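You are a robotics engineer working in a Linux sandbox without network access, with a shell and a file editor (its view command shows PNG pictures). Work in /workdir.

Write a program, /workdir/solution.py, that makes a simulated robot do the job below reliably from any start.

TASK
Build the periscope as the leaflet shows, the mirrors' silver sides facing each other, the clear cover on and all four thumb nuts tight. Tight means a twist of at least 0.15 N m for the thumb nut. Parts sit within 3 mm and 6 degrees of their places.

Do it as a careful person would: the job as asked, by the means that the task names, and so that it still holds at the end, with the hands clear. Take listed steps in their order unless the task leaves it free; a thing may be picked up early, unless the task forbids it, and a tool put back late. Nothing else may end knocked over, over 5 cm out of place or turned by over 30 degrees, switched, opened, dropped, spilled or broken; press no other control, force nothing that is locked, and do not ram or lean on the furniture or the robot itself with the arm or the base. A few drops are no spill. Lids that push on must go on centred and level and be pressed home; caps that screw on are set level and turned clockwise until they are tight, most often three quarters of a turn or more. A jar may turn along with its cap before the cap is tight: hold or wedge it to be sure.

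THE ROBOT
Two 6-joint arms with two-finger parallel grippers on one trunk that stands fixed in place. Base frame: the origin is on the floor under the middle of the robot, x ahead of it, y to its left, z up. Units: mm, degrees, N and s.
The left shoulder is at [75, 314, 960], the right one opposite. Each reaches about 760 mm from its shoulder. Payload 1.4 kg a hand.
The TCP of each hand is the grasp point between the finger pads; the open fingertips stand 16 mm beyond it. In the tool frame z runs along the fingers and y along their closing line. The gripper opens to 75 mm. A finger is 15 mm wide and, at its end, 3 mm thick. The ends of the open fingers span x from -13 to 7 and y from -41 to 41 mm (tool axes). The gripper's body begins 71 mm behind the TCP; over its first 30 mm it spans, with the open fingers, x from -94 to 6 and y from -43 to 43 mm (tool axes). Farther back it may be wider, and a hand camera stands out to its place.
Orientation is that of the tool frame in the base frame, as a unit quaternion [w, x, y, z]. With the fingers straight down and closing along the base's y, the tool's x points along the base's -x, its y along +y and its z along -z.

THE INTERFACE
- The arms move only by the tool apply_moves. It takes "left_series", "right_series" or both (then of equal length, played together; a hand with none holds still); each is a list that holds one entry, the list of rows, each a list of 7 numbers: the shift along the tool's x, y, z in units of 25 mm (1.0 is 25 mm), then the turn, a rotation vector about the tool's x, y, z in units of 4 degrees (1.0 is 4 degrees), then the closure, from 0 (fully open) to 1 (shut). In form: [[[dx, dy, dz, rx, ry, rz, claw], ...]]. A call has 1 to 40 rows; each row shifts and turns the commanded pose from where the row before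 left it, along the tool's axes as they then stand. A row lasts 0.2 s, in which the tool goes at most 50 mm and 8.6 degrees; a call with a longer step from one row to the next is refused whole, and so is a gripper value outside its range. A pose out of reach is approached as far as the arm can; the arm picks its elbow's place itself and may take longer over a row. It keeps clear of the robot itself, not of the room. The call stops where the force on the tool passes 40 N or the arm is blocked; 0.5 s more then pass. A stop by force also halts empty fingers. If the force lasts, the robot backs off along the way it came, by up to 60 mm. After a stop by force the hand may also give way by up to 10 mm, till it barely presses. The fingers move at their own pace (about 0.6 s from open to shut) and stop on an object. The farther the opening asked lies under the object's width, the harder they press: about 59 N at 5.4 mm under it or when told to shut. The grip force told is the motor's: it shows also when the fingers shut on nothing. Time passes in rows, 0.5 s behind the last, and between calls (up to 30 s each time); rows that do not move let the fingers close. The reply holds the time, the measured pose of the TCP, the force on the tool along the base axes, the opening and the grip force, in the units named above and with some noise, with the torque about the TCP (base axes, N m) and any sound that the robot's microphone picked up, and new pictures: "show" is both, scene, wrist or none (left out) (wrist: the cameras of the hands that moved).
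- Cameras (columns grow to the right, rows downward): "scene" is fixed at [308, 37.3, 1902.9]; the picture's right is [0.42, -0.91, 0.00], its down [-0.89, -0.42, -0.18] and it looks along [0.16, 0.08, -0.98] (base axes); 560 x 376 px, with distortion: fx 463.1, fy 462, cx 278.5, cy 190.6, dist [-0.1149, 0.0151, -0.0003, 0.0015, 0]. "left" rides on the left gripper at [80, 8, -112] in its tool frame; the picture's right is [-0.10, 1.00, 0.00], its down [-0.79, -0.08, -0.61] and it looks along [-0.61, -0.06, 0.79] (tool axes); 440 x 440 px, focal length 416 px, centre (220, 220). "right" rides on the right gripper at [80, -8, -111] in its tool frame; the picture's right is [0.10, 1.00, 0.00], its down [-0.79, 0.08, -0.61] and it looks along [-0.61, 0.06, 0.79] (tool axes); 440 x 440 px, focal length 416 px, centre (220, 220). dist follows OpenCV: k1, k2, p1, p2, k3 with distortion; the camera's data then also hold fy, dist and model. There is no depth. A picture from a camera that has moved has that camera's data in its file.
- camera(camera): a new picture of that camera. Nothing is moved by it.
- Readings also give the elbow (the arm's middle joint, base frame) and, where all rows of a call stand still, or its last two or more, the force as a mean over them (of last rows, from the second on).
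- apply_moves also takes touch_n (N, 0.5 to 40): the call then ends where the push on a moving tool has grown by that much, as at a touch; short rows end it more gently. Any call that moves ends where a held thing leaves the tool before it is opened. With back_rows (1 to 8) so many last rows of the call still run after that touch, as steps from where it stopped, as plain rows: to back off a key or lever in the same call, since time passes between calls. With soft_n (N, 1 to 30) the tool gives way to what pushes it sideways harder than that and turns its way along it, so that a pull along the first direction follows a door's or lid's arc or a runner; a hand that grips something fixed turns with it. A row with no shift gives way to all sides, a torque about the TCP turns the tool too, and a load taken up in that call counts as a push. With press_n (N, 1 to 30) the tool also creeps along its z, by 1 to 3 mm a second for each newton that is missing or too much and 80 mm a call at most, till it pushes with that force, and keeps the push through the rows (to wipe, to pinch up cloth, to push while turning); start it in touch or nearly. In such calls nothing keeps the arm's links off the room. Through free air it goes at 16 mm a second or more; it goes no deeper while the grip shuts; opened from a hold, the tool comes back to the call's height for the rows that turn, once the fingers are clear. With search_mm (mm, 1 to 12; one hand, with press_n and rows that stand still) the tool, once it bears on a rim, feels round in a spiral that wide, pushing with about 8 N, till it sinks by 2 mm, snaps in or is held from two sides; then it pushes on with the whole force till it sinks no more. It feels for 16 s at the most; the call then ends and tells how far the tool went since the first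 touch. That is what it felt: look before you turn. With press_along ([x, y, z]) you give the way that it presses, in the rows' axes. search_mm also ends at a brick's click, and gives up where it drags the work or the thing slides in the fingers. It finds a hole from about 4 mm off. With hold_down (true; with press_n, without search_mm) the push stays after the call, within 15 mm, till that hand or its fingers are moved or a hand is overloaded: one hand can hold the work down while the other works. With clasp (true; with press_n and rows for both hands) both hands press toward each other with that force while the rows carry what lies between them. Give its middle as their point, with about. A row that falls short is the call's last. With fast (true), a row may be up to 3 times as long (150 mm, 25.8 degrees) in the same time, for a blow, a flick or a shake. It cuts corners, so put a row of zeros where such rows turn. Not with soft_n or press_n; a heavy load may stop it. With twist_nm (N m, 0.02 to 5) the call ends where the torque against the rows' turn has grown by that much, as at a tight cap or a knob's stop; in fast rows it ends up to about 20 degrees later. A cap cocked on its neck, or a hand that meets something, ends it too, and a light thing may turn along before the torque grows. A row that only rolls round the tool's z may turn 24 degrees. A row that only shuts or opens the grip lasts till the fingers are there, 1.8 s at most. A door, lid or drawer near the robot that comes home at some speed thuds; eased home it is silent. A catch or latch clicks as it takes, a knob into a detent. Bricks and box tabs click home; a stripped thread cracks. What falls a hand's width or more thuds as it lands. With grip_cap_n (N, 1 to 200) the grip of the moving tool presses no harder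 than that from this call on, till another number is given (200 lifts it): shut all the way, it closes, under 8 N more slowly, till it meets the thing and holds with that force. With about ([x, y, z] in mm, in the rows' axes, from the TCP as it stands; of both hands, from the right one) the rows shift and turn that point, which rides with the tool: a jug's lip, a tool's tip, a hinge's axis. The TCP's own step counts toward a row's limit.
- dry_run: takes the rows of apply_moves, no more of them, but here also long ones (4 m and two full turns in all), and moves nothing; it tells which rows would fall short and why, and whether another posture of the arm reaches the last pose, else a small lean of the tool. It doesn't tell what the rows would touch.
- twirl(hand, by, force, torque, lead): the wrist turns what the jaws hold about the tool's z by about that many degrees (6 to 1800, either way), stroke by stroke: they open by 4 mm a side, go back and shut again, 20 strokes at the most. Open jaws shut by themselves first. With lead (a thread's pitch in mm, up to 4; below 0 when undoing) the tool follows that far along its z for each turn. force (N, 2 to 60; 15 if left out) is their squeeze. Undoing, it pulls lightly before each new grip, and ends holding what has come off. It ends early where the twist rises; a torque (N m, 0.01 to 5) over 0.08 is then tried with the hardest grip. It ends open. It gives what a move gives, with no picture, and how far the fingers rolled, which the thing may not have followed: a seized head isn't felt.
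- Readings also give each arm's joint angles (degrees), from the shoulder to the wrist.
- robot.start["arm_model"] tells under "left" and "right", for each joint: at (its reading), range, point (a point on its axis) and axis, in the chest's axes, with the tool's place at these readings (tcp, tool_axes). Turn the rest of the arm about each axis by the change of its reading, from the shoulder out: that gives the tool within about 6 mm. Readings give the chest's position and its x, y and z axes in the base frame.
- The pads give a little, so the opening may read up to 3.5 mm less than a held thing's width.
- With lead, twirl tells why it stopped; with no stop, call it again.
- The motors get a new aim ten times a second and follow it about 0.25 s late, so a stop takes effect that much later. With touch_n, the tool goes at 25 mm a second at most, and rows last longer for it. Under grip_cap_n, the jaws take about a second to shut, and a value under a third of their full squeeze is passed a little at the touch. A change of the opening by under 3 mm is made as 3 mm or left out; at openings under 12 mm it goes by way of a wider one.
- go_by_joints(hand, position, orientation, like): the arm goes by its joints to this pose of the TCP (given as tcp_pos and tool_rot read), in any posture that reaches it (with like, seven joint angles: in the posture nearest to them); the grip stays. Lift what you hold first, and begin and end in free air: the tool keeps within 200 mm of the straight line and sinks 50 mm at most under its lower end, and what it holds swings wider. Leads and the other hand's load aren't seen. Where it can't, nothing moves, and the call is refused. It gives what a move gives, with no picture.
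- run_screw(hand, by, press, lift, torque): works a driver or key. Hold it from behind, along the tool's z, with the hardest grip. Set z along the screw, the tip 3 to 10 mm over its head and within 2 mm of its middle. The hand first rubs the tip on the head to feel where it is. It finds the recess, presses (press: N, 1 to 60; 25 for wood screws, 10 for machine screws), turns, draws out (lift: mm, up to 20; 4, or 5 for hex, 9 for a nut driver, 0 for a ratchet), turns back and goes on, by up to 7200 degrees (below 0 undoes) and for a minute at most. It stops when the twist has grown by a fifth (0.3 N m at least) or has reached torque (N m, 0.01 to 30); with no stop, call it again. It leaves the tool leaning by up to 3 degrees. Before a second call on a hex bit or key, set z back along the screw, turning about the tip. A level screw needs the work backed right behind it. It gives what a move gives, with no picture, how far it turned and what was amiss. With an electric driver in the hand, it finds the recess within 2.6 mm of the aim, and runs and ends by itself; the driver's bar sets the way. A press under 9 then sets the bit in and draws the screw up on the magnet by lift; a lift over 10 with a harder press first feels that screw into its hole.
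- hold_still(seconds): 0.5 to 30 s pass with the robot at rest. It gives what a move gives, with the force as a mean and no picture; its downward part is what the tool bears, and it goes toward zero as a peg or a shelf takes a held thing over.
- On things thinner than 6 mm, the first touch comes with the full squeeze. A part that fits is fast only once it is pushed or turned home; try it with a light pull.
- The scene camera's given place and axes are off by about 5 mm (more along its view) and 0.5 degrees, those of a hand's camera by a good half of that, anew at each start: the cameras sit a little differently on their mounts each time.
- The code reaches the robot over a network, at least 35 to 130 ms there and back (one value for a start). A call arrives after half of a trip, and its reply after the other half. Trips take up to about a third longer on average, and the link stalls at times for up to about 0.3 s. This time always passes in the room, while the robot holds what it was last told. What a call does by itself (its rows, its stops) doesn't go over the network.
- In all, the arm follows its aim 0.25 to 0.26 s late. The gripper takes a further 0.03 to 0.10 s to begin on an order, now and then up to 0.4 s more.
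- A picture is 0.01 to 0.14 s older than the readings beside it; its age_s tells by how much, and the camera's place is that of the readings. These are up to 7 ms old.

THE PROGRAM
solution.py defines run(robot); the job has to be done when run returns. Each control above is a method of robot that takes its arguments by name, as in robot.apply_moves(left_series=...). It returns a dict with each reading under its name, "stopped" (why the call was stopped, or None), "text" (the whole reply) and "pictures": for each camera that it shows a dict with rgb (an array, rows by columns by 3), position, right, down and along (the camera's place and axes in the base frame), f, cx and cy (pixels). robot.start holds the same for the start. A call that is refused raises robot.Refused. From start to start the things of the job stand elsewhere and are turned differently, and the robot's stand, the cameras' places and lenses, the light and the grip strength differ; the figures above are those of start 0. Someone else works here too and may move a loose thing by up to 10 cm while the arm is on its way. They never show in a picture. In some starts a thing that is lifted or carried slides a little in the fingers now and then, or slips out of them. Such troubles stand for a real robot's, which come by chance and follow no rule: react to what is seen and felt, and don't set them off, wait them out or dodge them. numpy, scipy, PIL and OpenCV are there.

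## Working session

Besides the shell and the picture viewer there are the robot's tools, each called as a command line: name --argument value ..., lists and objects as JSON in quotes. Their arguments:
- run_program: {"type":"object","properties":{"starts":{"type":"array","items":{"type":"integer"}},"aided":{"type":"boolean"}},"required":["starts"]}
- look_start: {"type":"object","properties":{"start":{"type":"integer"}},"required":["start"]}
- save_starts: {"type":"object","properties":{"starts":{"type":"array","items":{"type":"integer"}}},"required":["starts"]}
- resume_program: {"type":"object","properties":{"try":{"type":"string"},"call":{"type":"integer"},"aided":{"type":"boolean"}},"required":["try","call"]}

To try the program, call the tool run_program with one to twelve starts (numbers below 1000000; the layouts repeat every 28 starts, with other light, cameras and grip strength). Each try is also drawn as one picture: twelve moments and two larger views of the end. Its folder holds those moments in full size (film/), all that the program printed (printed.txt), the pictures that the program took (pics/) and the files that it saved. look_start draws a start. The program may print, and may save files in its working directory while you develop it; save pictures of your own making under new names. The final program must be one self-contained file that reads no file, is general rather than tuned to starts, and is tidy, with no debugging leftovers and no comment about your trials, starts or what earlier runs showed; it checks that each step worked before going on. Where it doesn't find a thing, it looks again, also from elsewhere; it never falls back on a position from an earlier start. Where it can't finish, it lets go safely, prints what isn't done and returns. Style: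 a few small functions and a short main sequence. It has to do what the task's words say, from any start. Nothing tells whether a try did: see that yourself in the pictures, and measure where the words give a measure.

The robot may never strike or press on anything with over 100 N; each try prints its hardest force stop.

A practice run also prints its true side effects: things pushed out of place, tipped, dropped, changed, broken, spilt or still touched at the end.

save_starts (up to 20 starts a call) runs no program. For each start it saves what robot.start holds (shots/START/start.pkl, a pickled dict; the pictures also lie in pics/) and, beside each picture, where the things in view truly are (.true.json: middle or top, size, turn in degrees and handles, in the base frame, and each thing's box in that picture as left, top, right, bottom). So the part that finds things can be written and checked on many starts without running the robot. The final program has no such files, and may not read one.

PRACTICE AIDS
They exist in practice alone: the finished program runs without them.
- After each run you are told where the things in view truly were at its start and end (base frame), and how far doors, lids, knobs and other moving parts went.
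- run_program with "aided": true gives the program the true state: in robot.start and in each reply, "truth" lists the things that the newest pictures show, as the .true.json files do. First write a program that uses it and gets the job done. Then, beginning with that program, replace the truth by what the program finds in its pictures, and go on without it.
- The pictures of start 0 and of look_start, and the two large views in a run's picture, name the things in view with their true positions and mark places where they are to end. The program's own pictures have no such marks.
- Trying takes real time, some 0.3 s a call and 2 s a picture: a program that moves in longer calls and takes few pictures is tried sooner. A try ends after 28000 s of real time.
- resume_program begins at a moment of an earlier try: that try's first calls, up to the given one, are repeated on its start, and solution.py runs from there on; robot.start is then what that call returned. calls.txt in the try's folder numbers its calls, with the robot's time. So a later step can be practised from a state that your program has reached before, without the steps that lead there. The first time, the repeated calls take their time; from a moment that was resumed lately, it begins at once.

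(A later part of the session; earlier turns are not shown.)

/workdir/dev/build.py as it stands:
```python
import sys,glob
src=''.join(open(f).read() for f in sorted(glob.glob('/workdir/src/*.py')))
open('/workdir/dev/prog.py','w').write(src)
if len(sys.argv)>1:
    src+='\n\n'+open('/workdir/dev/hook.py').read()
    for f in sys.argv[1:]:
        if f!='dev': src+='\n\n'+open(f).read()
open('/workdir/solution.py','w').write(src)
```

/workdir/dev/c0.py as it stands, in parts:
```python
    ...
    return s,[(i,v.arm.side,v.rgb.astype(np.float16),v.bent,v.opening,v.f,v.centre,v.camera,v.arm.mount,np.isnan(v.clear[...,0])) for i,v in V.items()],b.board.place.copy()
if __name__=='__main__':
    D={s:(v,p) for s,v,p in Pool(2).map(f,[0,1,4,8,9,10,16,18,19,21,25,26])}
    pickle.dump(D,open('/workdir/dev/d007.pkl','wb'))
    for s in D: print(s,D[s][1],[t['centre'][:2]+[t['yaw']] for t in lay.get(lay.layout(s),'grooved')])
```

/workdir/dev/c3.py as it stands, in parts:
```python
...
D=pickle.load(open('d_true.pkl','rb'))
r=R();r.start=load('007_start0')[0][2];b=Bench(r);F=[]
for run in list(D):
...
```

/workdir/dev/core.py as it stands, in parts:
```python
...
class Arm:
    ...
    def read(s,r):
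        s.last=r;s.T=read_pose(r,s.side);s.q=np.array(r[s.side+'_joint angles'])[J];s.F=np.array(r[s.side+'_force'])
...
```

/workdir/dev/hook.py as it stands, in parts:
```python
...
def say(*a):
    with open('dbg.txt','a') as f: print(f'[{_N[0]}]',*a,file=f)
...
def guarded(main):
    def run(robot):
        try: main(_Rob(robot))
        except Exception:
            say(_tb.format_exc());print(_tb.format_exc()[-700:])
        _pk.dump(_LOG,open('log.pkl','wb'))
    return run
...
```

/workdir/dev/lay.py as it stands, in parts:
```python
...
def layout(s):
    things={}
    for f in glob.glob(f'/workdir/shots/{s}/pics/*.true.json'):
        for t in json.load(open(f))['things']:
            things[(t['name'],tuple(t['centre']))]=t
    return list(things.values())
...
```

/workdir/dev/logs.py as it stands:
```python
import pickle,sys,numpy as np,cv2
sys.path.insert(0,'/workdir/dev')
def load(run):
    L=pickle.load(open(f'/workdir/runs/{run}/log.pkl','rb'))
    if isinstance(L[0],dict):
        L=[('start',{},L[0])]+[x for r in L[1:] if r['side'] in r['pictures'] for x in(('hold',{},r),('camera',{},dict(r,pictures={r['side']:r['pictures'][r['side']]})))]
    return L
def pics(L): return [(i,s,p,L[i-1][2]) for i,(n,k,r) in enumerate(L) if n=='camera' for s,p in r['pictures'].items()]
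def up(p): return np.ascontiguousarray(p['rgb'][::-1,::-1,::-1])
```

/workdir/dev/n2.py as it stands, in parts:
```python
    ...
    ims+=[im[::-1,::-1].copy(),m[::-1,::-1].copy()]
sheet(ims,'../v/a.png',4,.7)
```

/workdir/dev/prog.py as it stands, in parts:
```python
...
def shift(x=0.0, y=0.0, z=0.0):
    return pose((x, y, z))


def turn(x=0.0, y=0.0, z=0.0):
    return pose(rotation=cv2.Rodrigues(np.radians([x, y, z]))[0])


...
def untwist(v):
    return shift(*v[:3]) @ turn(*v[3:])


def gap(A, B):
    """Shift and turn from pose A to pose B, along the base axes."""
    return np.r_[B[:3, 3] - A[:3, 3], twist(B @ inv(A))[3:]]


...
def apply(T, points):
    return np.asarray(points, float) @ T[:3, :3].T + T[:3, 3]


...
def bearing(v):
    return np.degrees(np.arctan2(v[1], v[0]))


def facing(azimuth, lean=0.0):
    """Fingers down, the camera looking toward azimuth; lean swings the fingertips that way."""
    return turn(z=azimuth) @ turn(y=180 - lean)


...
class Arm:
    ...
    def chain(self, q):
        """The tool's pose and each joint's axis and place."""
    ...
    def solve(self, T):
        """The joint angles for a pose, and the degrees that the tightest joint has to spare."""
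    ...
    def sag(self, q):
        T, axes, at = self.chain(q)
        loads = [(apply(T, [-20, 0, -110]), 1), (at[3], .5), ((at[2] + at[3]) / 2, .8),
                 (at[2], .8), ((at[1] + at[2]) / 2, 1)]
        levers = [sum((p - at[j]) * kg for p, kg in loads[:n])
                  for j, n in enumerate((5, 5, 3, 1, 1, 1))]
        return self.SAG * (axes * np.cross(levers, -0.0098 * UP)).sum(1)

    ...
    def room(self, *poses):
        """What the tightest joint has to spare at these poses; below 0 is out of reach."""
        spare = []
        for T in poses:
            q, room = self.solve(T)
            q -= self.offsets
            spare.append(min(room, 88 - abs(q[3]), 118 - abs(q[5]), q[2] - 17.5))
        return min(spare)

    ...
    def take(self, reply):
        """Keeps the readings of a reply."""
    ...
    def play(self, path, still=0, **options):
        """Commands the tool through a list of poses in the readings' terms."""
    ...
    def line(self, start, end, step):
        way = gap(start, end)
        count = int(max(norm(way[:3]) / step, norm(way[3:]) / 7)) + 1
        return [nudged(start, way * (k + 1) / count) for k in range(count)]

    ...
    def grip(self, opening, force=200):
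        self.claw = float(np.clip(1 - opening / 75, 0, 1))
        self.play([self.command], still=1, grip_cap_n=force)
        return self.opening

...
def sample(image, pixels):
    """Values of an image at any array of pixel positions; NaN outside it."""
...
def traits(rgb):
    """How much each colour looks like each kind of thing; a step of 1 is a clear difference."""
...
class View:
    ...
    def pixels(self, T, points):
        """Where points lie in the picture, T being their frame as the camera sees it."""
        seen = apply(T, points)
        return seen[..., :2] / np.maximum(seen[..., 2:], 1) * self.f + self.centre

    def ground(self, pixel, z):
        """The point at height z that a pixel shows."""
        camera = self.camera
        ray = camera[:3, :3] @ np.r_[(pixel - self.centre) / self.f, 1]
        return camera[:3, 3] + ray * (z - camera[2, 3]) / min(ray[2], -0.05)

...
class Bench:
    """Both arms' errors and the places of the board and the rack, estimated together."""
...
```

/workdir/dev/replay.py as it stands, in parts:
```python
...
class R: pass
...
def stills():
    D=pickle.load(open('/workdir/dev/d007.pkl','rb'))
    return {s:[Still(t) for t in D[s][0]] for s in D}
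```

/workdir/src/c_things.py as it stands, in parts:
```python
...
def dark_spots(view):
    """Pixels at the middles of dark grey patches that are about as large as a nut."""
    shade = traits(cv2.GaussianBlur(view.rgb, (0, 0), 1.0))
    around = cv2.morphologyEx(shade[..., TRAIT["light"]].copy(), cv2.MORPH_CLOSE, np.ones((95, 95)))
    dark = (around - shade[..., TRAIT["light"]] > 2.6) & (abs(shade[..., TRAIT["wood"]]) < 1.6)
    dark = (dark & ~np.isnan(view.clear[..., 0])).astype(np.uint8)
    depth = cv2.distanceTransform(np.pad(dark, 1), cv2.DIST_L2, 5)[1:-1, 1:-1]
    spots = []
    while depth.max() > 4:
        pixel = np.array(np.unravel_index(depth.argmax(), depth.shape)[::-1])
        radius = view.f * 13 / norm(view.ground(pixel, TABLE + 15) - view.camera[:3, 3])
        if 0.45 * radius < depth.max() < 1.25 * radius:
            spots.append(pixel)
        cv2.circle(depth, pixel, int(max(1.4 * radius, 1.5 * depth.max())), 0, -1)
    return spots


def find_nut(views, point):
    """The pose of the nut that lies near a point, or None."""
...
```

View /workdir/v/a.png

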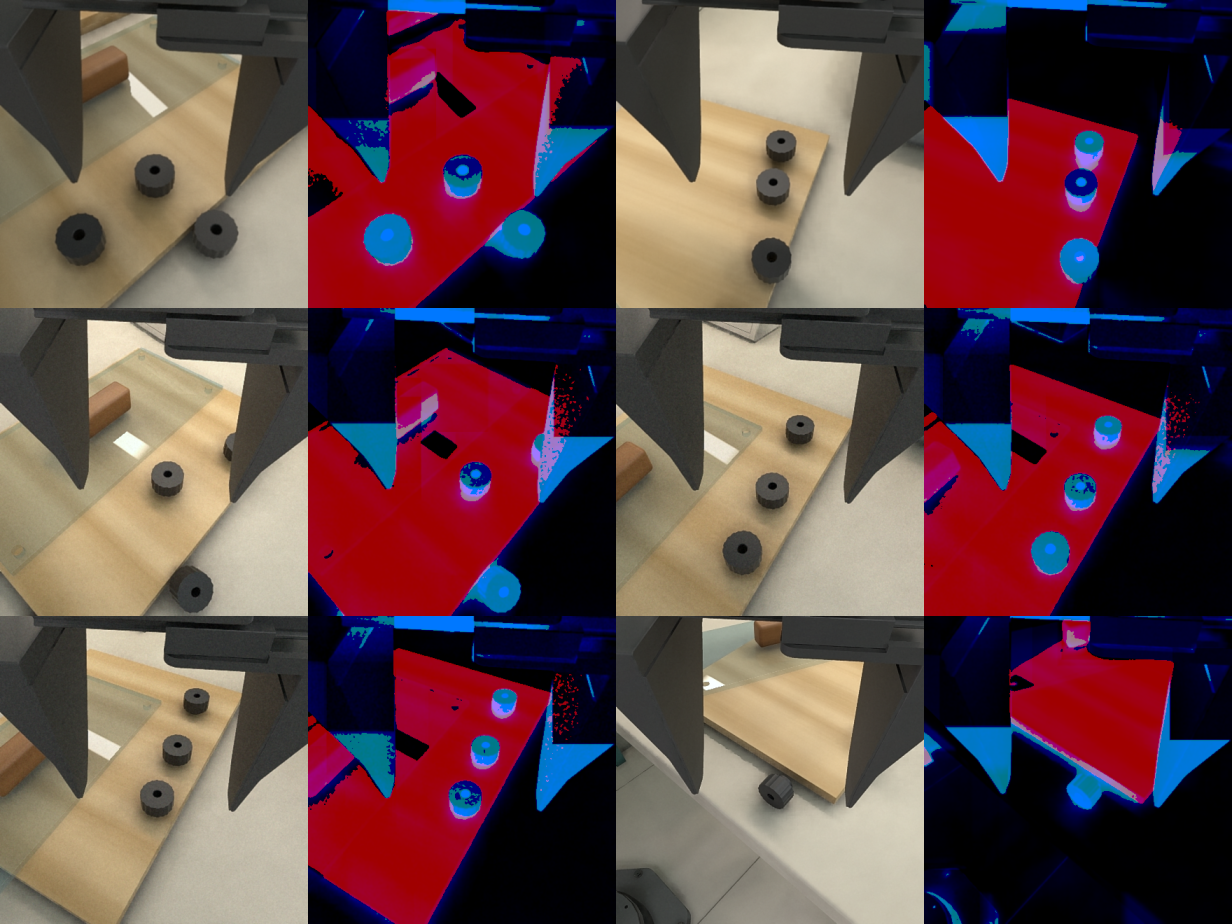

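```bash
cd /workdir; python - <<'E'
s=open('src/c_things.py').read()
a=s.index('    shade = traits(cv2.GaussianBlur(view.rgb, (0, 0), 1.0))');b=s.index('    depth = cv2.distanceTransform')
s=s[:a]+'''    rgb = cv2.GaussianBlur(view.rgb, (0, 0), 1.0)
    around = cv2.morphologyEx(rgb[..., 0].copy(), cv2.MORPH_CLOSE, np.ones((95, 95)))
    dark = (rgb[..., 0] < 0.6 * around) & (abs(rgb[..., 0] - rgb[..., 2]) < 0.17 * around)
    dark = (dark & ~np.isnan(view.clear[..., 0])).astype(np.uint8)
'''+s[b:]
open('src/c_things.py','w').write(s)
E
python dev/build.py dev; cd dev; cat > n3.py <<'E'
from replay import *
S=stills();tp=fn=fp=0
for s,V in S.items():
    N=[np.array(t['centre'],float) for t in lay.get(lay.layout(s),'nut')]
    for k,v in enumerate(V[3:],3):
        sp=dark_spots(v);G=[v.ground(q,757) for q in sp]
        for j,p in enumerate(N):
            px=v.pixels(inv(v.camera),p+[4,2,0]);o=np.array([[0,0],[30,0],[-30,0],[0,30],[0,-30]])
            vis=not np.isnan(sample(v.clear,px+o)).any() and apply(inv(v.camera),p)[2]>0
            hit=any(norm(g[:2]-p[:2])<24 for g in G)
            if hit: tp+=1
            elif vis: fn+=1;print('miss',s,k,j,p)
        for g in G:
            if min(norm(g[:2]-p[:2]) for p in N)>=24: fp+=1;print('fp',s,k,g.round(),end='; ')
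print(tp,fn,fp)
for s,V in S.items():
    N=lay.get(lay.layout(s),'nut');o=[]
    for k,t in enumerate(N):
        W=V[10+2*k:12+2*k];p=np.array(t['centre'],float)
        G=[W[0].ground(q,p[2]+3) for q in dark_spots(W[0])];g=min(G,key=lambda g:norm(g-p))
        T=find_nut(W,g) if norm(g-p)<25 else None
        o.append((t['tilt'],None if T is None else (int(np.degrees(np.arccos(T[2,2]))),int(bearing(T[:3,2])) if t['tilt']%180 else 0,round(T[2,3]-2.5*T[2,2]-p[2],1))))
    print(s,o)
E
python n3.py | sed 's/np.float64//g'
```

```text
fp 0 3 [340. 108. 757.]; fp 0 3 [414. 148. 757.]; miss 0 4 2 [ 496. -309.  751.]
fp 0 4 [ 206. -189.  757.]; fp 0 4 [ 242. -212.  757.]; fp 0 4 [ 512. -161.  757.]; fp 0 4 [431.  84. 757.]; fp 0 5 [ 332. -340.  757.]; fp 0 5 [ 318. -330.  757.]; fp 0 6 [ 704. -445.  757.]; fp 0 6 [ 709. -463.  757.]; fp 0 7 [ 759. -475.  757.]; fp 0 7 [ 560. -168.  757.]; fp 0 7 [ 803. -339.  757.]; fp 0 7 [ 804. -309.  757.]; fp 0 7 [ 725. -475.  757.]; fp 0 7 [ 806. -491.  757.]; fp 0 7 [ 810. -383.  757.]; fp 0 10 [ 700. -352.  757.]; fp 0 12 [1025.   28.  757.]; fp 0 12 [1561.  385.  827.]; fp 0 12 [1498.  446.  806.]; miss 0 13 3 [ 646. -262.  761.]
fp 0 16 [ 719. -350.  757.]; fp 1 3 [292.  38. 757.]; fp 1 4 [ 212. -209.  757.]; fp 1 4 [ 227. -158.  757.]; fp 1 5 [ 461. -209.  757.]; fp 1 6 [ 666. -505.  757.]; fp 1 6 [ 479. -220.  757.]; fp 1 7 [ 767. -427.  757.]; fp 1 7 [ 744. -372.  757.]; fp 1 7 [ 745. -456.  757.]; fp 1 7 [ 529. -219.  757.]; fp 1 7 [ 579. -575.  757.]; fp 1 7 [ 578. -553.  757.]; fp 1 7 [ 763. -386.  757.]; fp 1 7 [ 765. -359.  757.]; fp 1 16 [ 661. -372.  757.]; fp 1 16 [ 761. -358.  757.]; fp 4 3 [466. 190. 757.]; fp 4 3 [464. 157. 757.]; fp 4 3 [ 676. -109.  757.]; fp 4 3 [682. -90. 757.]; fp 4 3 [725. -66. 757.]; fp 4 3 [688.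 -72. 757.]; fp 4 3 [719. -83. 757.]; fp 4 3 [650. 124. 757.]; fp 4 3 [687.  38. 757.]; fp 4 4 [ 194. -163.  757.]; fp 4 4 [ 308. -266.  757.]; fp 4 5 [ 303. -284.  757.]; fp 4 6 [ 565. -524.  757.]; fp 4 7 [ 555. -558.  757.]; fp 4 7 [ 557. -542.  757.]; fp 4 7 [ 560. -526.  757.]; fp 4 8 [ 195. -281.  757.]; fp 4 8 [ 302. -284.  757.]; fp 4 8 [ 198. -265.  757.]; fp 8 3 [339. 117. 757.]; fp 8 3 [ 529. -238.  757.]; fp 8 3 [413. 205. 757.]; fp 8 3 [476.  64. 757.]; fp 8 3 [440. 236. 757.]; fp 8 4 [ 212. -208.  757.]; fp 8 4 [ 190. -168.  757.]; fp 8 4 [ 227. -158.  757.]; fp 8 4 [ 206. -191.  757.]; fp 8 4 [461. -65. 757.]; fp 8 4 [466. -27. 757.]; fp 8 4 [469.  -1. 757.]; fp 8 4 [472.  24. 757.]; fp 8 4 [476.  52. 757.]; fp 8 4 [479.  78. 757.]; fp 8 5 [ 334. -396.  757.]; fp 8 5 [ 314. -376.  757.]; fp 8 5 [ 295. -355.  757.]; fp 8 5 [458. -64. 757.]; fp 8 5 [466.  -6. 757.]; fp 8 5 [462. -32. 757.]; fp 8 6 [ 412. -210.  757.]; fp 8 7 [ 716. -473.  757.]; fp 8 7 [ 720. -432.  757.]; fp 8 7 [ 716. -453.  757.]; fp 8 7 [ 730. -415.  757.]; fp 8 7 [ 628. -598.  757.]; fp 8 7 [ 719. -492.  757.]; miss 8 8 2 [ 543. -349.  761.]
fp 8 10 [ 282. -338.  757.]; fp 8 16 [ 709. -453.  757.]; fp 9 3 [336. 108. 757.]; fp 9 3 [ 531. -239.  757.]; fp 9 3 [408. 194. 757.]; fp 9 3 [338.  90. 757.]; fp 9 4 [ 198. -189.  757.]; fp 9 4 [ 211. -207.  757.]; fp 9 4 [ 190. -168.  757.]; fp 9 4 [ 537. -237.  757.]; fp 9 4 [ 228. -156.  757.]; fp 9 4 [ 546. -249.  757.]; fp 9 5 [ 337. -396.  757.]; fp 9 5 [ 325. -383.  757.]; fp 9 5 [ 311. -368.  757.]; fp 9 5 [ 298. -355.  757.]; fp 9 5 [ 539. -234.  757.]; miss 9 7 3 [ 675. -353.  761.]
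fp 9 7 [ 696. -342.  757.]; fp 9 7 [ 719. -468.  757.]; fp 9 7 [ 721. -448.  757.]; fp 9 7 [ 724. -430.  757.]; fp 9 7 [ 728. -411.  757.]; fp 9 7 [ 541. -230.  757.]; fp 9 7 [ 437. -192.  757.]; fp 9 7 [ 646. -591.  757.]; miss 9 12 3 [ 675. -353.  761.]
fp 9 12 [ 698. -338.  757.]; miss 9 14 2 [ 526. -435.  749.]
fp 9 14 [ 517. -514.  757.]; miss 9 15 2 [ 526. -435.  749.]
fp 9 15 [ 518. -504.  757.]; miss 9 16 3 [ 675. -353.  761.]
fp 9 16 [ 697. -337.  757.]; fp 9 16 [900. -76. 757.]; fp 9 16 [920. -81. 757.]; fp 10 3 [339. 116. 757.]; fp 10 3 [442. -73. 757.]; fp 10 3 [440. -52. 757.]; fp 10 3 [413. 188. 757.]; fp 10 4 [ 208. -198.  757.]; fp 10 4 [ 406. -316.  757.]; fp 10 4 [ 227. -153.  757.]; fp 10 4 [ 186. -155.  757.]; fp 10 4 [442. -74. 757.]; fp 10 4 [441. -46. 757.]; fp 10 5 [ 326. -390.  757.]; fp 10 5 [ 313. -375.  757.]; fp 10 5 [ 300. -360.  757.]; fp 10 5 [ 412. -214.  757.]; fp 10 5 [ 409. -270.  757.]; fp 10 5 [ 410. -251.  757.]; fp 10 5 [ 441. -103.  757.]; fp 10 5 [439. -84. 757.]; fp 10 5 [439. -68. 757.]; fp 10 5 [438. -49. 757.]; fp 10 5 [437. -32. 757.]; fp 10 6 [ 488. -245.  757.]; fp 10 6 [ 412. -218.  757.]; fp 10 7 [ 710. -437.  757.]; fp 10 7 [ 703. -480.  757.]; fp 10 7 [ 703. -464.  757.]; fp 10 7 [ 719. -420.  757.]; miss 10 15 1 [ 520. -394.  761.]
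fp 10 16 [ 283. -319.  757.]; fp 10 16 [ 409. -274.  757.]; fp 10 16 [ 471. -236.  757.]; fp 10 17 [ 409. -275.  757.]; fp 10 17 [ 410. -259.  757.]; fp 16 3 [334. 102. 757.]; fp 16 3 [409. 185. 757.]; fp 16 3 [313.  77. 757.]; fp 16 4 [ 208. -205.  757.]; fp 16 4 [ 225. -156.  757.]; fp 16 5 [ 313. -380.  757.]; fp 16 5 [ 325. -393.  757.]; fp 16 5 [ 298. -362.  757.]; fp 16 5 [ 499. -263.  757.]; fp 16 6 [ 394. -261.  757.]; fp 16 6 [ 391. -240.  757.]; fp 16 6 [ 693. -446.  757.]; fp 16 6 [ 691. -477.  757.]; fp 16 6 [ 699. -429.  757.]; fp 16 7 [ 710. -433.  757.]; fp 16 7 [ 703. -470.  757.]; fp 16 7 [ 703. -452.  757.]; fp 16 7 [ 395. -230.  757.]; fp 18 3 [ 349. -167.  757.]; fp 18 3 [290.  36. 757.]; fp 18 3 [ 501. -139.  757.]; fp 18 4 [ 211. -213.  757.]; fp 18 4 [ 189. -169.  757.]; fp 18 4 [ 485. -184.  757.]; fp 18 4 [ 475. -170.  757.]; fp 18 5 [ 666. -368.  757.]; fp 18 6 [ 668. -382.  757.]; fp 18 6 [ 693. -528.  757.]; fp 18 6 [ 515. -198.  757.]; fp 18 6 [ 530. -205.  757.]; fp 18 7 [ 659. -458.  757.]; fp 18 7 [ 661. -419.  757.]; fp 18 7 [ 662. -398.  757.]; fp 18 7 [ 667. -377.  757.]; fp 18 7 [ 763. -431.  757.]; fp 18 7 [ 482. -185.  757.]; fp 18 7 [ 741. -461.  757.]; fp 18 7 [ 742. -374.  757.]; fp 18 7 [ 499. -191.  757.]; fp 18 7 [ 513. -198.  757.]; fp 18 7 [ 528. -205.  757.]; fp 18 7 [ 759. -391.  757.]; fp 18 7 [ 766. -364.  757.]; fp 18 10 [ 286. -192.  757.]; fp 19 3 [ 503. -256.  757.]; fp 19 3 [335. 106. 757.]; fp 19 3 [335.  85. 757.]; fp 19 4 [ 207. -207.  757.]; fp 19 4 [ 542. -275.  757.]; fp 19 4 [ 185. -161.  757.]; fp 19 5 [ 317. -385.  757.]; fp 19 5 [ 306. -373.  757.]; fp 19 5 [ 294. -358.  757.]; fp 19 5 [ 327. -400.  757.]; fp 19 6 [ 501. -267.  757.]; fp 19 6 [ 401. -224.  757.]; fp 19 7 [ 708. -437.  757.]; fp 19 7 [ 697.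 -454.  757.]; fp 19 7 [ 697. -472.  757.]; fp 19 7 [ 717. -420.  757.]; fp 19 13 [ 520. -277.  757.]; miss 19 15 3 [ 635. -415.  753.]
fp 19 15 [ 610. -416.  757.]; fp 21 4 [ 190. -178.  757.]; fp 21 4 [ 225. -158.  757.]; fp 21 4 [ 209. -197.  757.]; fp 21 4 [ 245. -224.  757.]; fp 21 4 [ 333. -238.  757.]; fp 21 4 [ 239. -168.  757.]; fp 21 4 [ 211. -154.  757.]; fp 21 4 [ 329. -261.  757.]; fp 21 5 [ 333. -237.  757.]; fp 21 5 [ 330. -254.  757.]; fp 21 6 [ 612. -489.  757.]; fp 21 6 [ 608. -540.  757.]; fp 21 6 [ 332. -241.  757.]; fp 21 6 [ 330. -255.  757.]; fp 21 6 [ 617. -468.  757.]; fp 21 7 [ 467. -188.  757.]; fp 21 8 [ 245. -202.  757.]; fp 21 8 [ 225. -262.  757.]; fp 21 8 [ 332. -247.  757.]; fp 21 8 [ 248. -280.  757.]; fp 21 8 [ 247. -182.  757.]; miss 21 13 1 [ 347. -438.  761.]
fp 21 13 [ 387. -410.  757.]; fp 21 13 [ 446. -455.  757.]; fp 21 14 [ 608. -473.  757.]; fp 21 14 [ 718. -464.  757.]; fp 25 3 [292.  58. 757.]; fp 25 4 [ 209. -201.  757.]; fp 25 4 [ 187. -161.  757.]; fp 25 4 [ 226. -155.  757.]; fp 25 5 [ 458. -216.  757.]; fp 25 5 [ 660. -375.  757.]; fp 25 6 [ 658. -392.  757.]; fp 25 6 [ 657. -523.  757.]; fp 25 6 [ 470. -227.  757.]; fp 25 6 [ 679. -374.  757.]; fp 25 6 [ 637. -439.  757.]; fp 25 7 [ 655. -419.  757.]; fp 25 7 [ 653. -462.  757.]; fp 25 7 [ 660. -384.  757.]; fp 25 7 [ 609. -577.  757.]; fp 25 7 [ 607. -561.  757.]; fp 25 7 [ 647. -439.  757.]; fp 25 7 [ 574. -556.  757.]; fp 25 7 [ 571. -572.  757.]; fp 25 7 [ 758. -436.  757.]; fp 25 7 [ 735. -375.  757.]; fp 25 7 [ 733. -467.  757.]; fp 25 7 [ 750. -395.  757.]; fp 25 16 [ 750. -393.  757.]; fp 26 3 [ 548. -220.  757.]; fp 26 3 [ 527. -224.  757.]; fp 26 3 [336.  94. 757.]; fp 26 3 [ 571. -217.  757.]; fp 26 3 [408. 154. 757.]; fp 26 3 [ 592. -215.  757.]; fp 26 3 [ 520.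 -247.  757.]; fp 26 4 [ 213. -209.  757.]; fp 26 4 [ 231. -161.  757.]; fp 26 4 [ 549. -225.  757.]; fp 26 5 [ 312. -396.  757.]; fp 26 5 [ 298. -377.  757.]; fp 26 5 [ 326. -410.  757.]; fp 26 5 [ 503. -230.  757.]; fp 26 5 [ 333. -426.  757.]; fp 26 5 [ 527. -227.  757.]; fp 26 5 [ 552. -224.  757.]; fp 26 6 [ 326. -470.  757.]; fp 26 6 [ 312. -459.  757.]; fp 26 6 [ 710. -463.  757.]; fp 26 7 [ 716. -473.  757.]; miss 26 12 0 [ 414. -424.  761.]
miss 26 16 1 [ 517. -442.  761.]
332 13 280
0 [(0, (0, 0, (2.3))), (180, (179, 0, (1.3))), (26, (25, -100, (2.9))), (0, (0, 0, (2.5)))]
1 [(180, (177, 0, (0.7))), (90, (89, -89, (1.1))), (180, (177, 0, (0.5))), (90, (89, -86, (-0.0)))]
4 [(0, (0, 0, (1.1))), (0, (0, 0, (0.5))), (0, (0, 0, (0.2))), (0, (0, 0, (-1.2)))]
8 [(53, (52, -174, (1.6))), (42, (40, -107, (0.9))), (0, (0, 0, (1.8))), (0, (0, 0, (1.3)))]
9 [(90, (90, -152, (3.3))), (180, (179, 0, (3.3))), (180, None), (0, (0, 0, (1.9)))]
10 [(0, (0, 0, (2.3))), (0, (0, 0, (1.1))), (0, (0, 0, (1.6))), (49, (48, 176, (2.2)))]
16 [(0, (0, 0, (1.2))), (0, (0, 0, (0.8))), (90, (89, -174, (3.1))), (0, (0, 0, (0.1)))]
18 [(90, (90, -176, (1.4))), (90, (89, -87, (0.2))), (0, (1, 0, (0.1))), (51, (49, -87, (-0.2)))]
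19 [(0, (0, 0, (-1.4))), (0, (0, 0, (-0.8))), (90, (89, -87, (-1.2))), (90, (89, -91, (-2.3)))]
21 [(0, (0, 0, (-0.4))), (0, None), (0, (0, 0, (-0.7))), (0, (0, 0, (-1.1)))]
25 [(0, (0, 0, (-2.0))), (0, (0, 0, (-2.0))), (42, (42, -55, (-0.9))), (90, None)]
26 [(0, (0, 0, (1.4))), (0, (0, 0, (-0.2))), (0, (0, 0, (0.7))), (90, None)]
```

```bash
cd /workdir; python dev/build.py dev/e3.py
```

```text
(no output)
```

run_program --starts '[7]'

```text
start 7: the program ran to its end; ended at 277 s after 150 calls; force stops 0; side effects: none; picture: runs/010_start7/film.png
truly, at the start (base frame, mm): grooved periscope board middle [503.0, 10.0, 782.0], turned 96.0 degrees; long wall middle [553.0, 288.0, 776.0], turned -90.0 degrees; long wall middle [501.0, 288.0, 776.0], turned -90.0 degrees; end wall middle [449.0, 340.0, 776.0], turned -90.0 degrees; end wall middle [449.0, 236.0, 776.0], turned -90.0 degrees; window pane middle [397.0, 340.0, 776.0], turned -90.0 degrees; window pane middle [397.0, 236.0, 776.0], turned -90.0 degrees; red-backed mirror middle [345.0, 340.0, 776.0], turned -90.0 degrees; red-backed mirror middle [345.0, 236.0, 776.0], turned -90.0 degrees; periscope cover middle [421.0, -241.0, 768.0], turned 6.0 degrees; thumb nut middle [428.0, -395.0, 749.0], turned -129.0 degrees; thumb nut middle [418.0, -346.0, 761.0], turned -143.0 degrees; thumb nut middle [360.0, -357.0, 761.0], turned -173.0 degrees; thumb nut middle [323.0, -414.0, 753.0], turned 8.0 degrees; cover board middle [425.0, -277.0, 746.0], turned -84.0 degrees; wall rack middle [449.0, 288.0, 748.0], turned -90.0 degrees
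truly, at the end (base frame, mm): grooved periscope board middle [561.0, -15.0, 782.0], turned 51.0 degrees; long wall middle [553.0, 288.0, 776.0], turned -90.0 degrees; long wall middle [501.0, 288.0, 776.0], turned -90.0 degrees; end wall middle [449.0, 340.0, 776.0], turned -90.0 degrees; end wall middle [449.0, 236.0, 776.0], turned -90.0 degrees; window pane middle [397.0, 340.0, 776.0], turned -90.0 degrees; window pane middle [397.0, 236.0, 776.0], turned -90.0 degrees; red-backed mirror middle [345.0, 340.0, 776.0], turned -90.0 degrees; red-backed mirror middle [345.0, 236.0, 776.0], turned -90.0 degrees; periscope cover middle [421.0, -241.0, 768.0], turned 6.0 degrees; thumb nut middle [428.0, -395.0, 749.0], turned -129.0 degrees; thumb nut middle [449.0, -77.0, 821.0], turned -148.0 degrees; thumb nut middle [360.0, -357.0, 761.0], turned -173.0 degrees; thumb nut middle [323.0, -414.0, 753.0], turned 8.0 degrees; cover board middle [425.0, -277.0, 746.0], turned -84.0 degrees; wall rack middle [449.0, 288.0, 748.0], turned -90.0 degrees
```

```bash
cd /workdir; tail -n +5 runs/010_start7/dbg.txt | cut -c1-170
```

```text
[17] nut [ 418.03 -348.92  761.55] [-0.    0.01  1.  ]
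[24] nut [ 418.44 -347.4   761.03] 1.0
[32] err [-0.33  0.02 -0.42 -0.06  0.14 -0.01]
[33] grip 24.8 [-0.33 -0.08 -0.42 -0.06  0.14 -0.01]
[36] in hand [-0.34  0.11 11.08] [-0.41  0.06 11.77] [ 0.02 -0.01 -1.  ] 1.0
[39] measure r board True [243, 255] [503.84  10.72 -83.63] d [-1.4  -1.73 -0.24] local [-0.66 -0.33 -0.27  0.01  0.12 -0.04]
[49] measure r board True [196, 198] [503.43  10.7  -83.59] d [-0.41 -0.02  0.04] local [-0.43 -0.    0.44  0.1   0.   -0.04]
[56] over [ 0.3   0.21  2.76  0.15 -0.05 -0.01] [-3.9 -2.2  0.1] [-0.02, -0.01, -0.03] 24.8
[57] down [ 0.57 -0.4  -3.02  0.13  0.06 -0.12] [-0.6  0.6  0.9] [-0.01, 0.0, -0.01] 24.8
[58] azs -95 140 48
[61] measure r board True [230, 285] [500.34  12.82 -83.52] d [-3.08  2.12  0.08] local [-0.42  0.55  1.17  0.13 -0.2   0.11]
[61] nut [119.08 -49.12  71.08] 0.9466666666666667
[65] stroke 0 [-0.03 -0.12  0.06] [0.76 0.38 1.84] [ 0.5  -2.47  0.17 -0.71 -0.36  0.24] 24.5 [0.06, 0.01, 0.06] [5.7 1.3 4.9]
[69] stroke 1 [-2.69 -0.69 -3.37] [-1.8  -0.89 -2.69] [-3.76 -1.17 -3.56 -0.64  0.34  0.24] 25.2 [-0.03, 0.14, 0.02] [5.6 2.3 0.5]
[73] stroke 2 [-3.18 -0.19 -4.26] [-2.99 -1.19 -2.47] [-1.97  1.8  -3.6  -0.12  0.12  0.24] 24.8 [0.15, -0.07, 0.02] [ 6.5  1.6 -0.4]
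[77] measure r board True [243, 296] [499.92  16.17 -84.11] d [-0.42  3.34 -0.6 ] local [ 0.07  0.63  0.72  0.12 -0.1   0.  ]
[77] nut [119.04 -49.19  69.79] 0.972972972972973
[81] stroke 3 [ 0.27 -0.91 -0.48] [ 0.08 -0.61 -0.67] [-3.73  0.13 -2.13 -0.32  0.59  1.  ] 24.5 [0.13, -0.29, 0.09] [3.7 0.4 1. ]
[85] stroke 4 [-3.79  0.2  -3.9 ] [-3.08  0.5  -1.92] [-2.48  0.8  -2.95  0.06  0.05  0.23] 25.2 [-0.08, 0.18, 0.06] [7.1 2.7 0.3]
[89] stroke 5 [-2.67  0.01 -3.81] [-2.57  0.41 -2.53] [-1.48  2.49 -3.97  0.16  0.01 -0.03] 24.8 [-0.16, 0.08, 0.07] [6.2 3.6 0.5]
[93] measure r board True [241, 289] [500.74  20.06 -84.98] d [ 0.82  3.89 -0.87] local [ 0.41  0.68  0.95  0.12 -0.17 -0.03]
[93] nut [118.95 -49.18  68.77] 0.9538461538461539
[97] stroke 6 [-0.61 -0.19 -0.79] [-0.21 -0.09 -0.6 ] [-3.22  1.04 -2.67 -0.38  0.27  0.11] 24.5 [0.07, -0.04, 0.08] [ 2.8 -0.3  2.5]
[101] stroke 7 [-3.06  1.23 -3.15] [-2.47  1.42 -2.46] [-2.84  1.43 -4.07 -0.22  0.08  0.11] 25.2 [0.07, -0.07, 0.07] [2.  1.6 0.3]
[105] stroke 8 [-3.76  2.81 -4.04] [-3.27  2.21 -3.25] [-2.94  2.62 -4.18  0.03  0.09 -0.15] 24.5 [0.24, -0.07, 0.05] [ 4.9  2.1 -0.2]
[109] measure r board True [241, 291] [500.8   24.34 -86.23] d [ 0.06  4.28 -1.25] local [ 0.22  0.73  0.78  0.11 -0.12 -0.03]
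[109] nut [118.71 -49.13  67.54] 0.9466666666666667
[113] stroke 9 [ 0.52  0.07 -0.26] [-0.18 -0.13 -0.04] [-3.97  1.6  -2.42 -0.51  0.33  0.21] 24.8 [0.13, -0.16, 0.07] [4.3 0.1 2.8]
[117] stroke 10 [-3.92  0.99 -3.87] [-3.83  0.98 -3.97] [-2.88  3.18 -4.94 -0.    0.36 -0.05] 25.2 [0.1, -0.01, 0.04] [ 6.3  2.9 -1.8]
[121] stroke 11 [-4.11  2.78 -3.48] [-2.93  2.67 -1.51] [-3.18  4.17 -2.65  0.05  0.21 -0.16] 24.5 [0.22, -0.21, 0.07] [3.8 1.9 0.4]
[125] measure r board True [259, 302] [500.44  29.85 -87.49] d [-0.36  5.51 -1.26] local [-0.07  0.9   0.21  0.1   0.03 -0.01]
[125] nut [118.87 -49.08  66.51] 0.96
[129] stroke 12 [-0.25 -0.76 -1.28] [-0.67 -0.08 -0.58] [-3.78  2.14 -1.9  -0.52  0.07 -0.3 ] 24.8 [0.11, -0.05, 0.07] [4.  1.8 2.2]
[133] stroke 13 [-3.98  3.24 -3.74] [-3.5   3.43 -2.75] [-4.66  3.63 -3.69 -0.19  0.55 -0.67] 24.8 [0.15, -0.08, 0.03] [ 5.4  2.  -0.5]
[137] stroke 14 [-5.19  3.24 -3.92] [-4.61  3.23 -2.34] [-3.77  6.   -3.53  0.18  0.26 -0.77] 24.5 [0.05, -0.04, 0.04] [-4.1 -1.   0.6]
[141] measure r board True [249, 290] [501.12  36.38 -88.93] d [ 0.68  6.53 -1.44] local [ 0.26  1.2   1.17  0.23 -0.09 -0.02]
[141] nut [118.94 -49.04  65.38] 0.9333333333333333
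[145]   ! apply_moves {'twist_nm': 0.25} stopped in row 22 (right hand): the torque grew by the amount asked; the commanded pose is now the measured one ['stopped in row 
[145] stroke 15 [ 0.58 -0.51  0.81] [ 0.18 -0.7   1.21] [-7.95  5.62 -0.98  0.13  0.78  2.08] 24.5 [0.03, 0.04, -0.09] [-4.6 -1.5  0.7]
```

```bash
cd /workdir/dev; cat > f1.py <<'E'
from replay import *
import glob
def data(run,side):
    L=load(run);r=R();r.start=L[0][2];b=Bench(r);A=getattr(b,side);cmd=A.reading;out=[];sg=np.zeros(6);ql=A.solve(cmd)[0];trav=np.zeros(6);qm=A.q
    for i,(n,k,rep) in enumerate(L[1:],1):
        if n=='camera': continue
        A.take(rep)
        if n=='apply_moves' and side+'_series' in k:
            for row in k[side+'_series'][0]:
                cmd=cmd@untwist(np.array(row[:6])*np.repeat([25,4],3));q=A.solve(cmd)[0]
                trav=np.clip(trav+q-ql,-3,3);ql=q
            if rep['stopped'] or 'out of reach' in rep['text']: cmd=A.reading;ql=A.q;trav[:]=0
            elif A.opening>30: out.append(np.r_[A.q-ql,trav,A.sag(A.q)/np.maximum(A.SAG,1e-9),A.q])
        elif n=='twirl': break
    return np.array(out)
import matplotlib;matplotlib.use('Agg');import matplotlib.pyplot as plt
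fig,ax=plt.subplots(2,6,figsize=(18,7))
for run,side in [('010_start7','right'),('006_start12','left'),('007_start0','right'),('007_start8','right'),('007_start19','right'),('007_start25','right')]:
    D=data(run,side)
    for j in range(6):
        ax[0,j].plot(D[:,6+j]+np.random.randn(len(D))*.05,D[:,j],'.');m=abs(D[:,6+j])>1.5
        ax[1,j].plot(D[m,12+j],D[m,j],'.')
plt.tight_layout();plt.savefig('../v/a.png',dpi=75)
E
python f1.py
```

```text
Traceback (most recent call last):
  File "/workdir/dev/f1.py", line 16, in <module>
    import matplotlib;matplotlib.use('Agg');import matplotlib.pyplot as plt
    ^^^^^^^^^^^^^^^^^
ModuleNotFoundError: No module named 'matplotlib'
```

View /workdir/v/a.png

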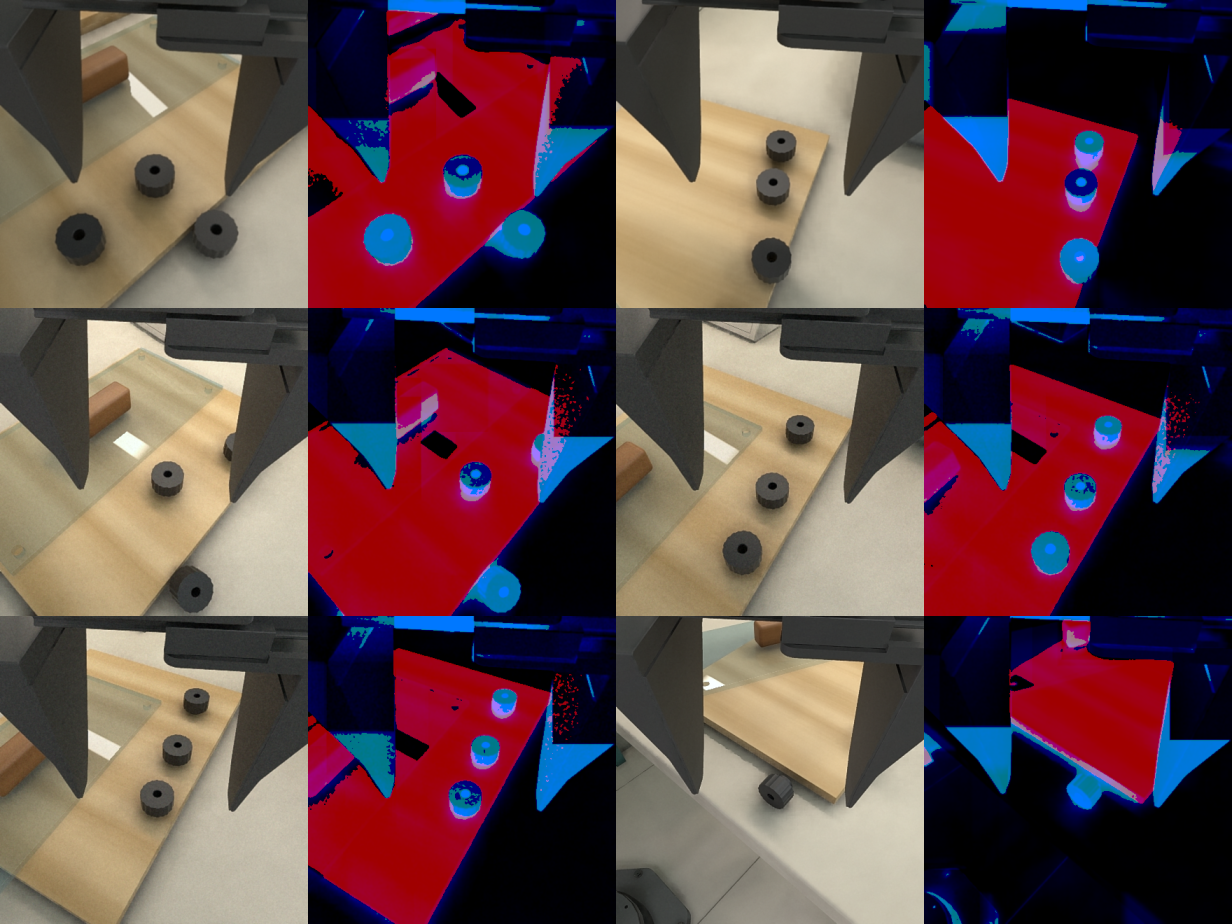

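```bash
cd /workdir/dev; python - <<'E'
s=open('f1.py').read();s=s[:s.index('import matplotlib')]
s+='''
if __name__=='__main__':
  for run,side in [('010_start7','right'),('006_start12','left'),('007_start0','right'),('007_start8','right'),('007_start19','right'),('007_start25','right')]:
    D=data(run,side);o=''
    for j in range(6):
        m=abs(D[:,6+j])>2
        X=np.c_[np.ones(m.sum()),np.sign(D[m,6+j])];c=np.linalg.lstsq(X,D[m,j],rcond=None)[0]
        o+=' | %5.2f %5.2f sd %.2f'%(*c,np.std(D[m,j]-X@c))
    print(run,len(D),o)
  D=data('006_start12','left')
  print(np.c_[D[20:50,:6],D[20:50,6:12]].round(2))
'''
open('f1.py','w').write(s)
E
python f1.py
```

```text
010_start7 64  |  0.27  0.07 sd 0.24 |  0.02 -0.19 sd 0.29 |  0.29  0.09 sd 0.50 |  0.00  0.17 sd 0.40 |  0.00  0.00 sd nan |  0.70 -0.44 sd 0.56
006_start12 32  |  0.27  0.29 sd 1.30 | -0.16 -0.06 sd 0.65 |  1.81 -0.58 sd 1.89 | -1.46 -0.30 sd 1.88 |  0.01 -0.27 sd 0.14 |  0.14  0.14 sd 1.58
007_start0 21  |  0.02  0.02 sd 0.12 | -0.17 -0.22 sd 0.38 |  0.66 -0.37 sd 1.72 | -0.41 -0.26 sd 1.05 | -0.14 -0.25 sd 0.10 | -0.03 -0.24 sd 0.12
007_start8 20  |  0.11  0.01 sd 0.12 | -0.23 -0.43 sd 1.23 |  0.49 -0.56 sd 2.58 | -0.07 -0.45 sd 1.45 |  0.05 -0.14 sd 0.00 |  0.05 -0.29 sd 0.10
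007_start19 21  |  0.08 -0.00 sd 0.10 | -0.44 -0.47 sd 1.29 |  0.79 -0.61 sd 2.48 | -0.80 -0.50 sd 1.52 |  0.19 -0.26 sd 0.16 | -0.01 -0.31 sd 0.19
007_start25 21  |  0.03  0.03 sd 0.13 |  0.06 -0.29 sd 0.99 | -0.19 -0.46 sd 2.03 |  0.04 -0.52 sd 1.16 |  0.09 -0.25 sd 0.17 |  0.04 -0.22 sd 0.17
[[ 0.06 -0.26  0.57 -0.48  0.33 -0.83  2.82  3.    2.58 -2.76 -3.    3.  ]
 [-0.29 -0.03  0.31 -0.41 -0.43 -1.07  3.   -3.    3.   -3.    3.    3.  ]
 [-0.1  -0.42  0.62 -0.61 -0.2  -0.73  3.    3.    3.   -3.    2.97  3.  ]
 [-0.21 -0.21  0.5  -0.54 -0.35 -1.04  3.    3.    2.5  -2.51  3.    3.  ]
 [-0.24 -0.15  0.36 -0.33 -0.17 -0.79  3.    2.9   2.5  -2.47  3.    3.  ]
 [-0.24 -0.07  0.29 -0.12 -0.16 -0.6   3.    2.83  2.61 -2.63  2.89  2.87]
 [ 3.48 -0.92  6.16 -5.56 -0.42  3.61  3.   -3.    3.    2.51  3.    3.  ]
 [ 3.49 -0.53  5.86 -5.18 -0.55  3.67  3.   -3.    3.   -3.    3.    3.  ]
 [ 3.58  0.88  4.42 -5.33 -0.38  3.78  3.    3.    3.   -3.    2.83  2.88]
 [ 3.5   1.05  4.33 -5.16 -0.34  3.91  3.    3.    2.66 -3.    2.9   2.89]
 [ 3.48  1.25  4.23 -5.15 -0.37  4.06  3.    2.98  2.64 -3.    2.87  2.77]
 [ 0.14  0.65 -0.51  0.1   0.05  0.46 -1.56 -3.    3.    3.    1.71 -3.  ]]
numpy/_core/_methods.py:222: RuntimeWarning: Degrees of freedom <= 0 for slice
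  ret = _var(a, axis=axis, dtype=dtype, out=out, ddof=ddof,
numpy/_core/_methods.py:180: RuntimeWarning: invalid value encountered in divide
  arrmean = um.true_divide(arrmean, div, out=arrmean,
numpy/_core/_methods.py:214: RuntimeWarning: invalid value encountered in scalar divide
  ret = ret.dtype.type(ret / rcount)
```

```bash
cd /workdir; cat > dev/e4.py <<'E'
def main(robot):
    b=Bench(robot);R=b.right
    def rep(t): say(t,gap(R.command,R.reading),R.q-R.solve(R.command)[0])
    say(R.reading[:3,3],robot.start['right_tool_rot'])
    R.play([R.command],still=2);rep('start')
    P=shift(420,-150,900)@facing(20)
    R.play(R.line(R.command,P,30));rep('there')
    r=robot.dry_run(right_series=[[[0,0,0,0,0,0,0]]]);say(r['text'][:600])
    def goto(*Ts,step=25,still=0):
        path=[R.command]
        for T in Ts: path+=R.line(path[-1],T,step)
        R.play(path[1:],still=still)
    for d in np.r_[np.eye(3),-np.eye(3)]:
        goto(shift(*d*20)@P,P,step=10);rep('from %s'%d)
    R.take(robot.hold_still(seconds=3));rep('hold')
    for k in range(8):
        goto(P@turn(z=-70));goto(P,P@turn(z=70));goto(P);rep('stroke')
    for k in range(3):
        R.grip(20);R.grip(40);rep('grip')
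    q=Rotation.from_matrix(P[:3,:3]).as_quat()
    R.take(robot.go_by_joints(hand='right',position=list(map(float,P[:3,3])),orientation=[float(q[3]),*map(float,q[:3])]));R.command=P;rep('joints')
    for d in np.r_[np.eye(3),-np.eye(3)]:
        goto(shift(*d*20)@P,P,step=10);rep('from %s'%d)
    for d in np.r_[np.eye(3)[:2],-np.eye(3)[:2]]:
        goto(shift(*d*20)@P,shift(*-d*4)@P,shift(*d*2.5)@P,shift(*-d*1.5)@P,P,step=10);rep('dither %s'%d)
    q0=R.solve(P)[0]
    for s in (1,-1,1,-1):
        goto(R.chain(q0+s*2)[0],P,step=10);rep('joints %d'%s)
    for P in (shift(300,-300,860)@facing(0),shift(560,-300,800)@facing(0,10)):
      goto(P);q0=R.solve(P)[0]
      for s in (1,-1):
        goto(R.chain(q0+s*2)[0],P,step=10);rep('joints %d'%s)
run=guarded(main)
E
python dev/build.py dev/e4.py
```

```text
(no output)
```

run_program --starts '[7]'

```text
start 7: the program ran to its end; ended at 3 s after 3 calls; force stops 0; side effects: none; picture: runs/011_start7/film.png
truly, at the start (base frame, mm): grooved periscope board middle [503.0, 10.0, 782.0], turned 96.0 degrees; long wall middle [553.0, 288.0, 776.0], turned -90.0 degrees; long wall middle [501.0, 288.0, 776.0], turned -90.0 degrees; end wall middle [449.0, 340.0, 776.0], turned -90.0 degrees; end wall middle [449.0, 236.0, 776.0], turned -90.0 degrees; window pane middle [397.0, 340.0, 776.0], turned -90.0 degrees; window pane middle [397.0, 236.0, 776.0], turned -90.0 degrees; red-backed mirror middle [345.0, 340.0, 776.0], turned -90.0 degrees; red-backed mirror middle [345.0, 236.0, 776.0], turned -90.0 degrees; periscope cover middle [421.0, -241.0, 768.0], turned 6.0 degrees; thumb nut middle [428.0, -395.0, 749.0], turned -129.0 degrees; thumb nut middle [418.0, -346.0, 761.0],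 turned -143.0 degrees; thumb nut middle [360.0, -357.0, 761.0], turned -173.0 degrees; thumb nut middle [323.0, -414.0, 753.0], turned 8.0 degrees; cover board middle [425.0, -277.0, 746.0], turned -84.0 degrees; wall rack middle [449.0, 288.0, 748.0], turned -90.0 degrees
truly, at the end (base frame, mm): grooved periscope board middle [503.0, 10.0, 782.0], turned 96.0 degrees; long wall middle [553.0, 288.0, 776.0], turned -90.0 degrees; long wall middle [501.0, 288.0, 776.0], turned -90.0 degrees; end wall middle [449.0, 340.0, 776.0], turned -90.0 degrees; end wall middle [449.0, 236.0, 776.0], turned -90.0 degrees; window pane middle [397.0, 340.0, 776.0], turned -90.0 degrees; window pane middle [397.0, 236.0, 776.0], turned -90.0 degrees; red-backed mirror middle [345.0, 340.0, 776.0], turned -90.0 degrees; red-backed mirror middle [345.0, 236.0, 776.0], turned -90.0 degrees; periscope cover middle [421.0, -241.0, 768.0], turned 6.0 degrees; thumb nut middle [428.0, -395.0, 749.0], turned -129.0 degrees; thumb nut middle [418.0, -346.0, 761.0], turned -143.0 degrees; thumb nut middle [360.0, -357.0, 761.0], turned -173.0 degrees; thumb nut middle [323.0, -414.0, 753.0], turned 8.0 degrees; cover board middle [425.0, -277.0, 746.0], turned -84.0 degrees; wall rack middle [449.0, 288.0, 748.0], turned -90.0 degrees
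Traceback (most recent call last):
  File "solution.py", line 837, in run
    try: main(_Rob(robot))
         ~~~~^^^^^^^^^^^^^
  File "solution.py", line 852, in main
    r=robot.dry_run(right_series=[[[0,0,0,0,0,0,0]]]);say(r['text'][:600])
  File "solution.py", line 813, in f
    with open('calls2.txt','a') as g: print(_N[0],r.get('time_s'),n,sd[0],o,r[sd+'_tcp_pos'],'F',r[sd+'_force'],'M',r[sd+'_wrist_torque'],'op',r[sd+'_opening'],r[sd+'_grasp_force'],r['stopped'] or '',ex or '',file=g)
                                                                            ~^^^^^^^^^^^^^^^
KeyError: 'right_tcp_pos'
```

```bash
cd /workdir; cat runs/011_start7/dbg.txt | cut -c1-200
```

```text
[0] [ 296.5 -152.9  980.9] [0.0, -0.002, 1.0, 0.003]
[1] start [ 0.    0.2   0.    0.   -0.    0.11] [ 0.05  0.03 -0.03  0.01 -0.   -0.07]
[2] there [-0.1   0.5   0.5   0.29 -0.3  -0.55] [-0.05 -0.41  0.5  -0.47 -0.15  0.5 ]
[3] Traceback (most recent call last):
  File "solution.py", line 837, in run
    try: main(_Rob(robot))
         ~~~~^^^^^^^^^^^^^
  File "solution.py", line 852, in main
    r=robot.dry_run(right_series=[[[0,0,0,0,0,0,0]]]);say(r['text'][:600])
  File "solution.py", line 813, in f
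    with open('calls2.txt','a') as g: print(_N[0],r.get('time_s'),n,sd[0],o,r[sd+'_tcp_pos'],'F',r[sd+'_force'],'M',r[sd+'_wrist_torque'],'op',r[sd+'_opening'],r[sd+'_grasp_force'],r['stopped'] or '',
                                                                            ~^^^^^^^^^^^^^^^
KeyError: 'right_tcp_pos'
```

```bash
cd /workdir; sed -i "s/            if sd: $/            if sd and sd+'_tcp_pos' in r: /" dev/hook.py; python dev/build.py dev/e4.py
```

```text
(no output)
```

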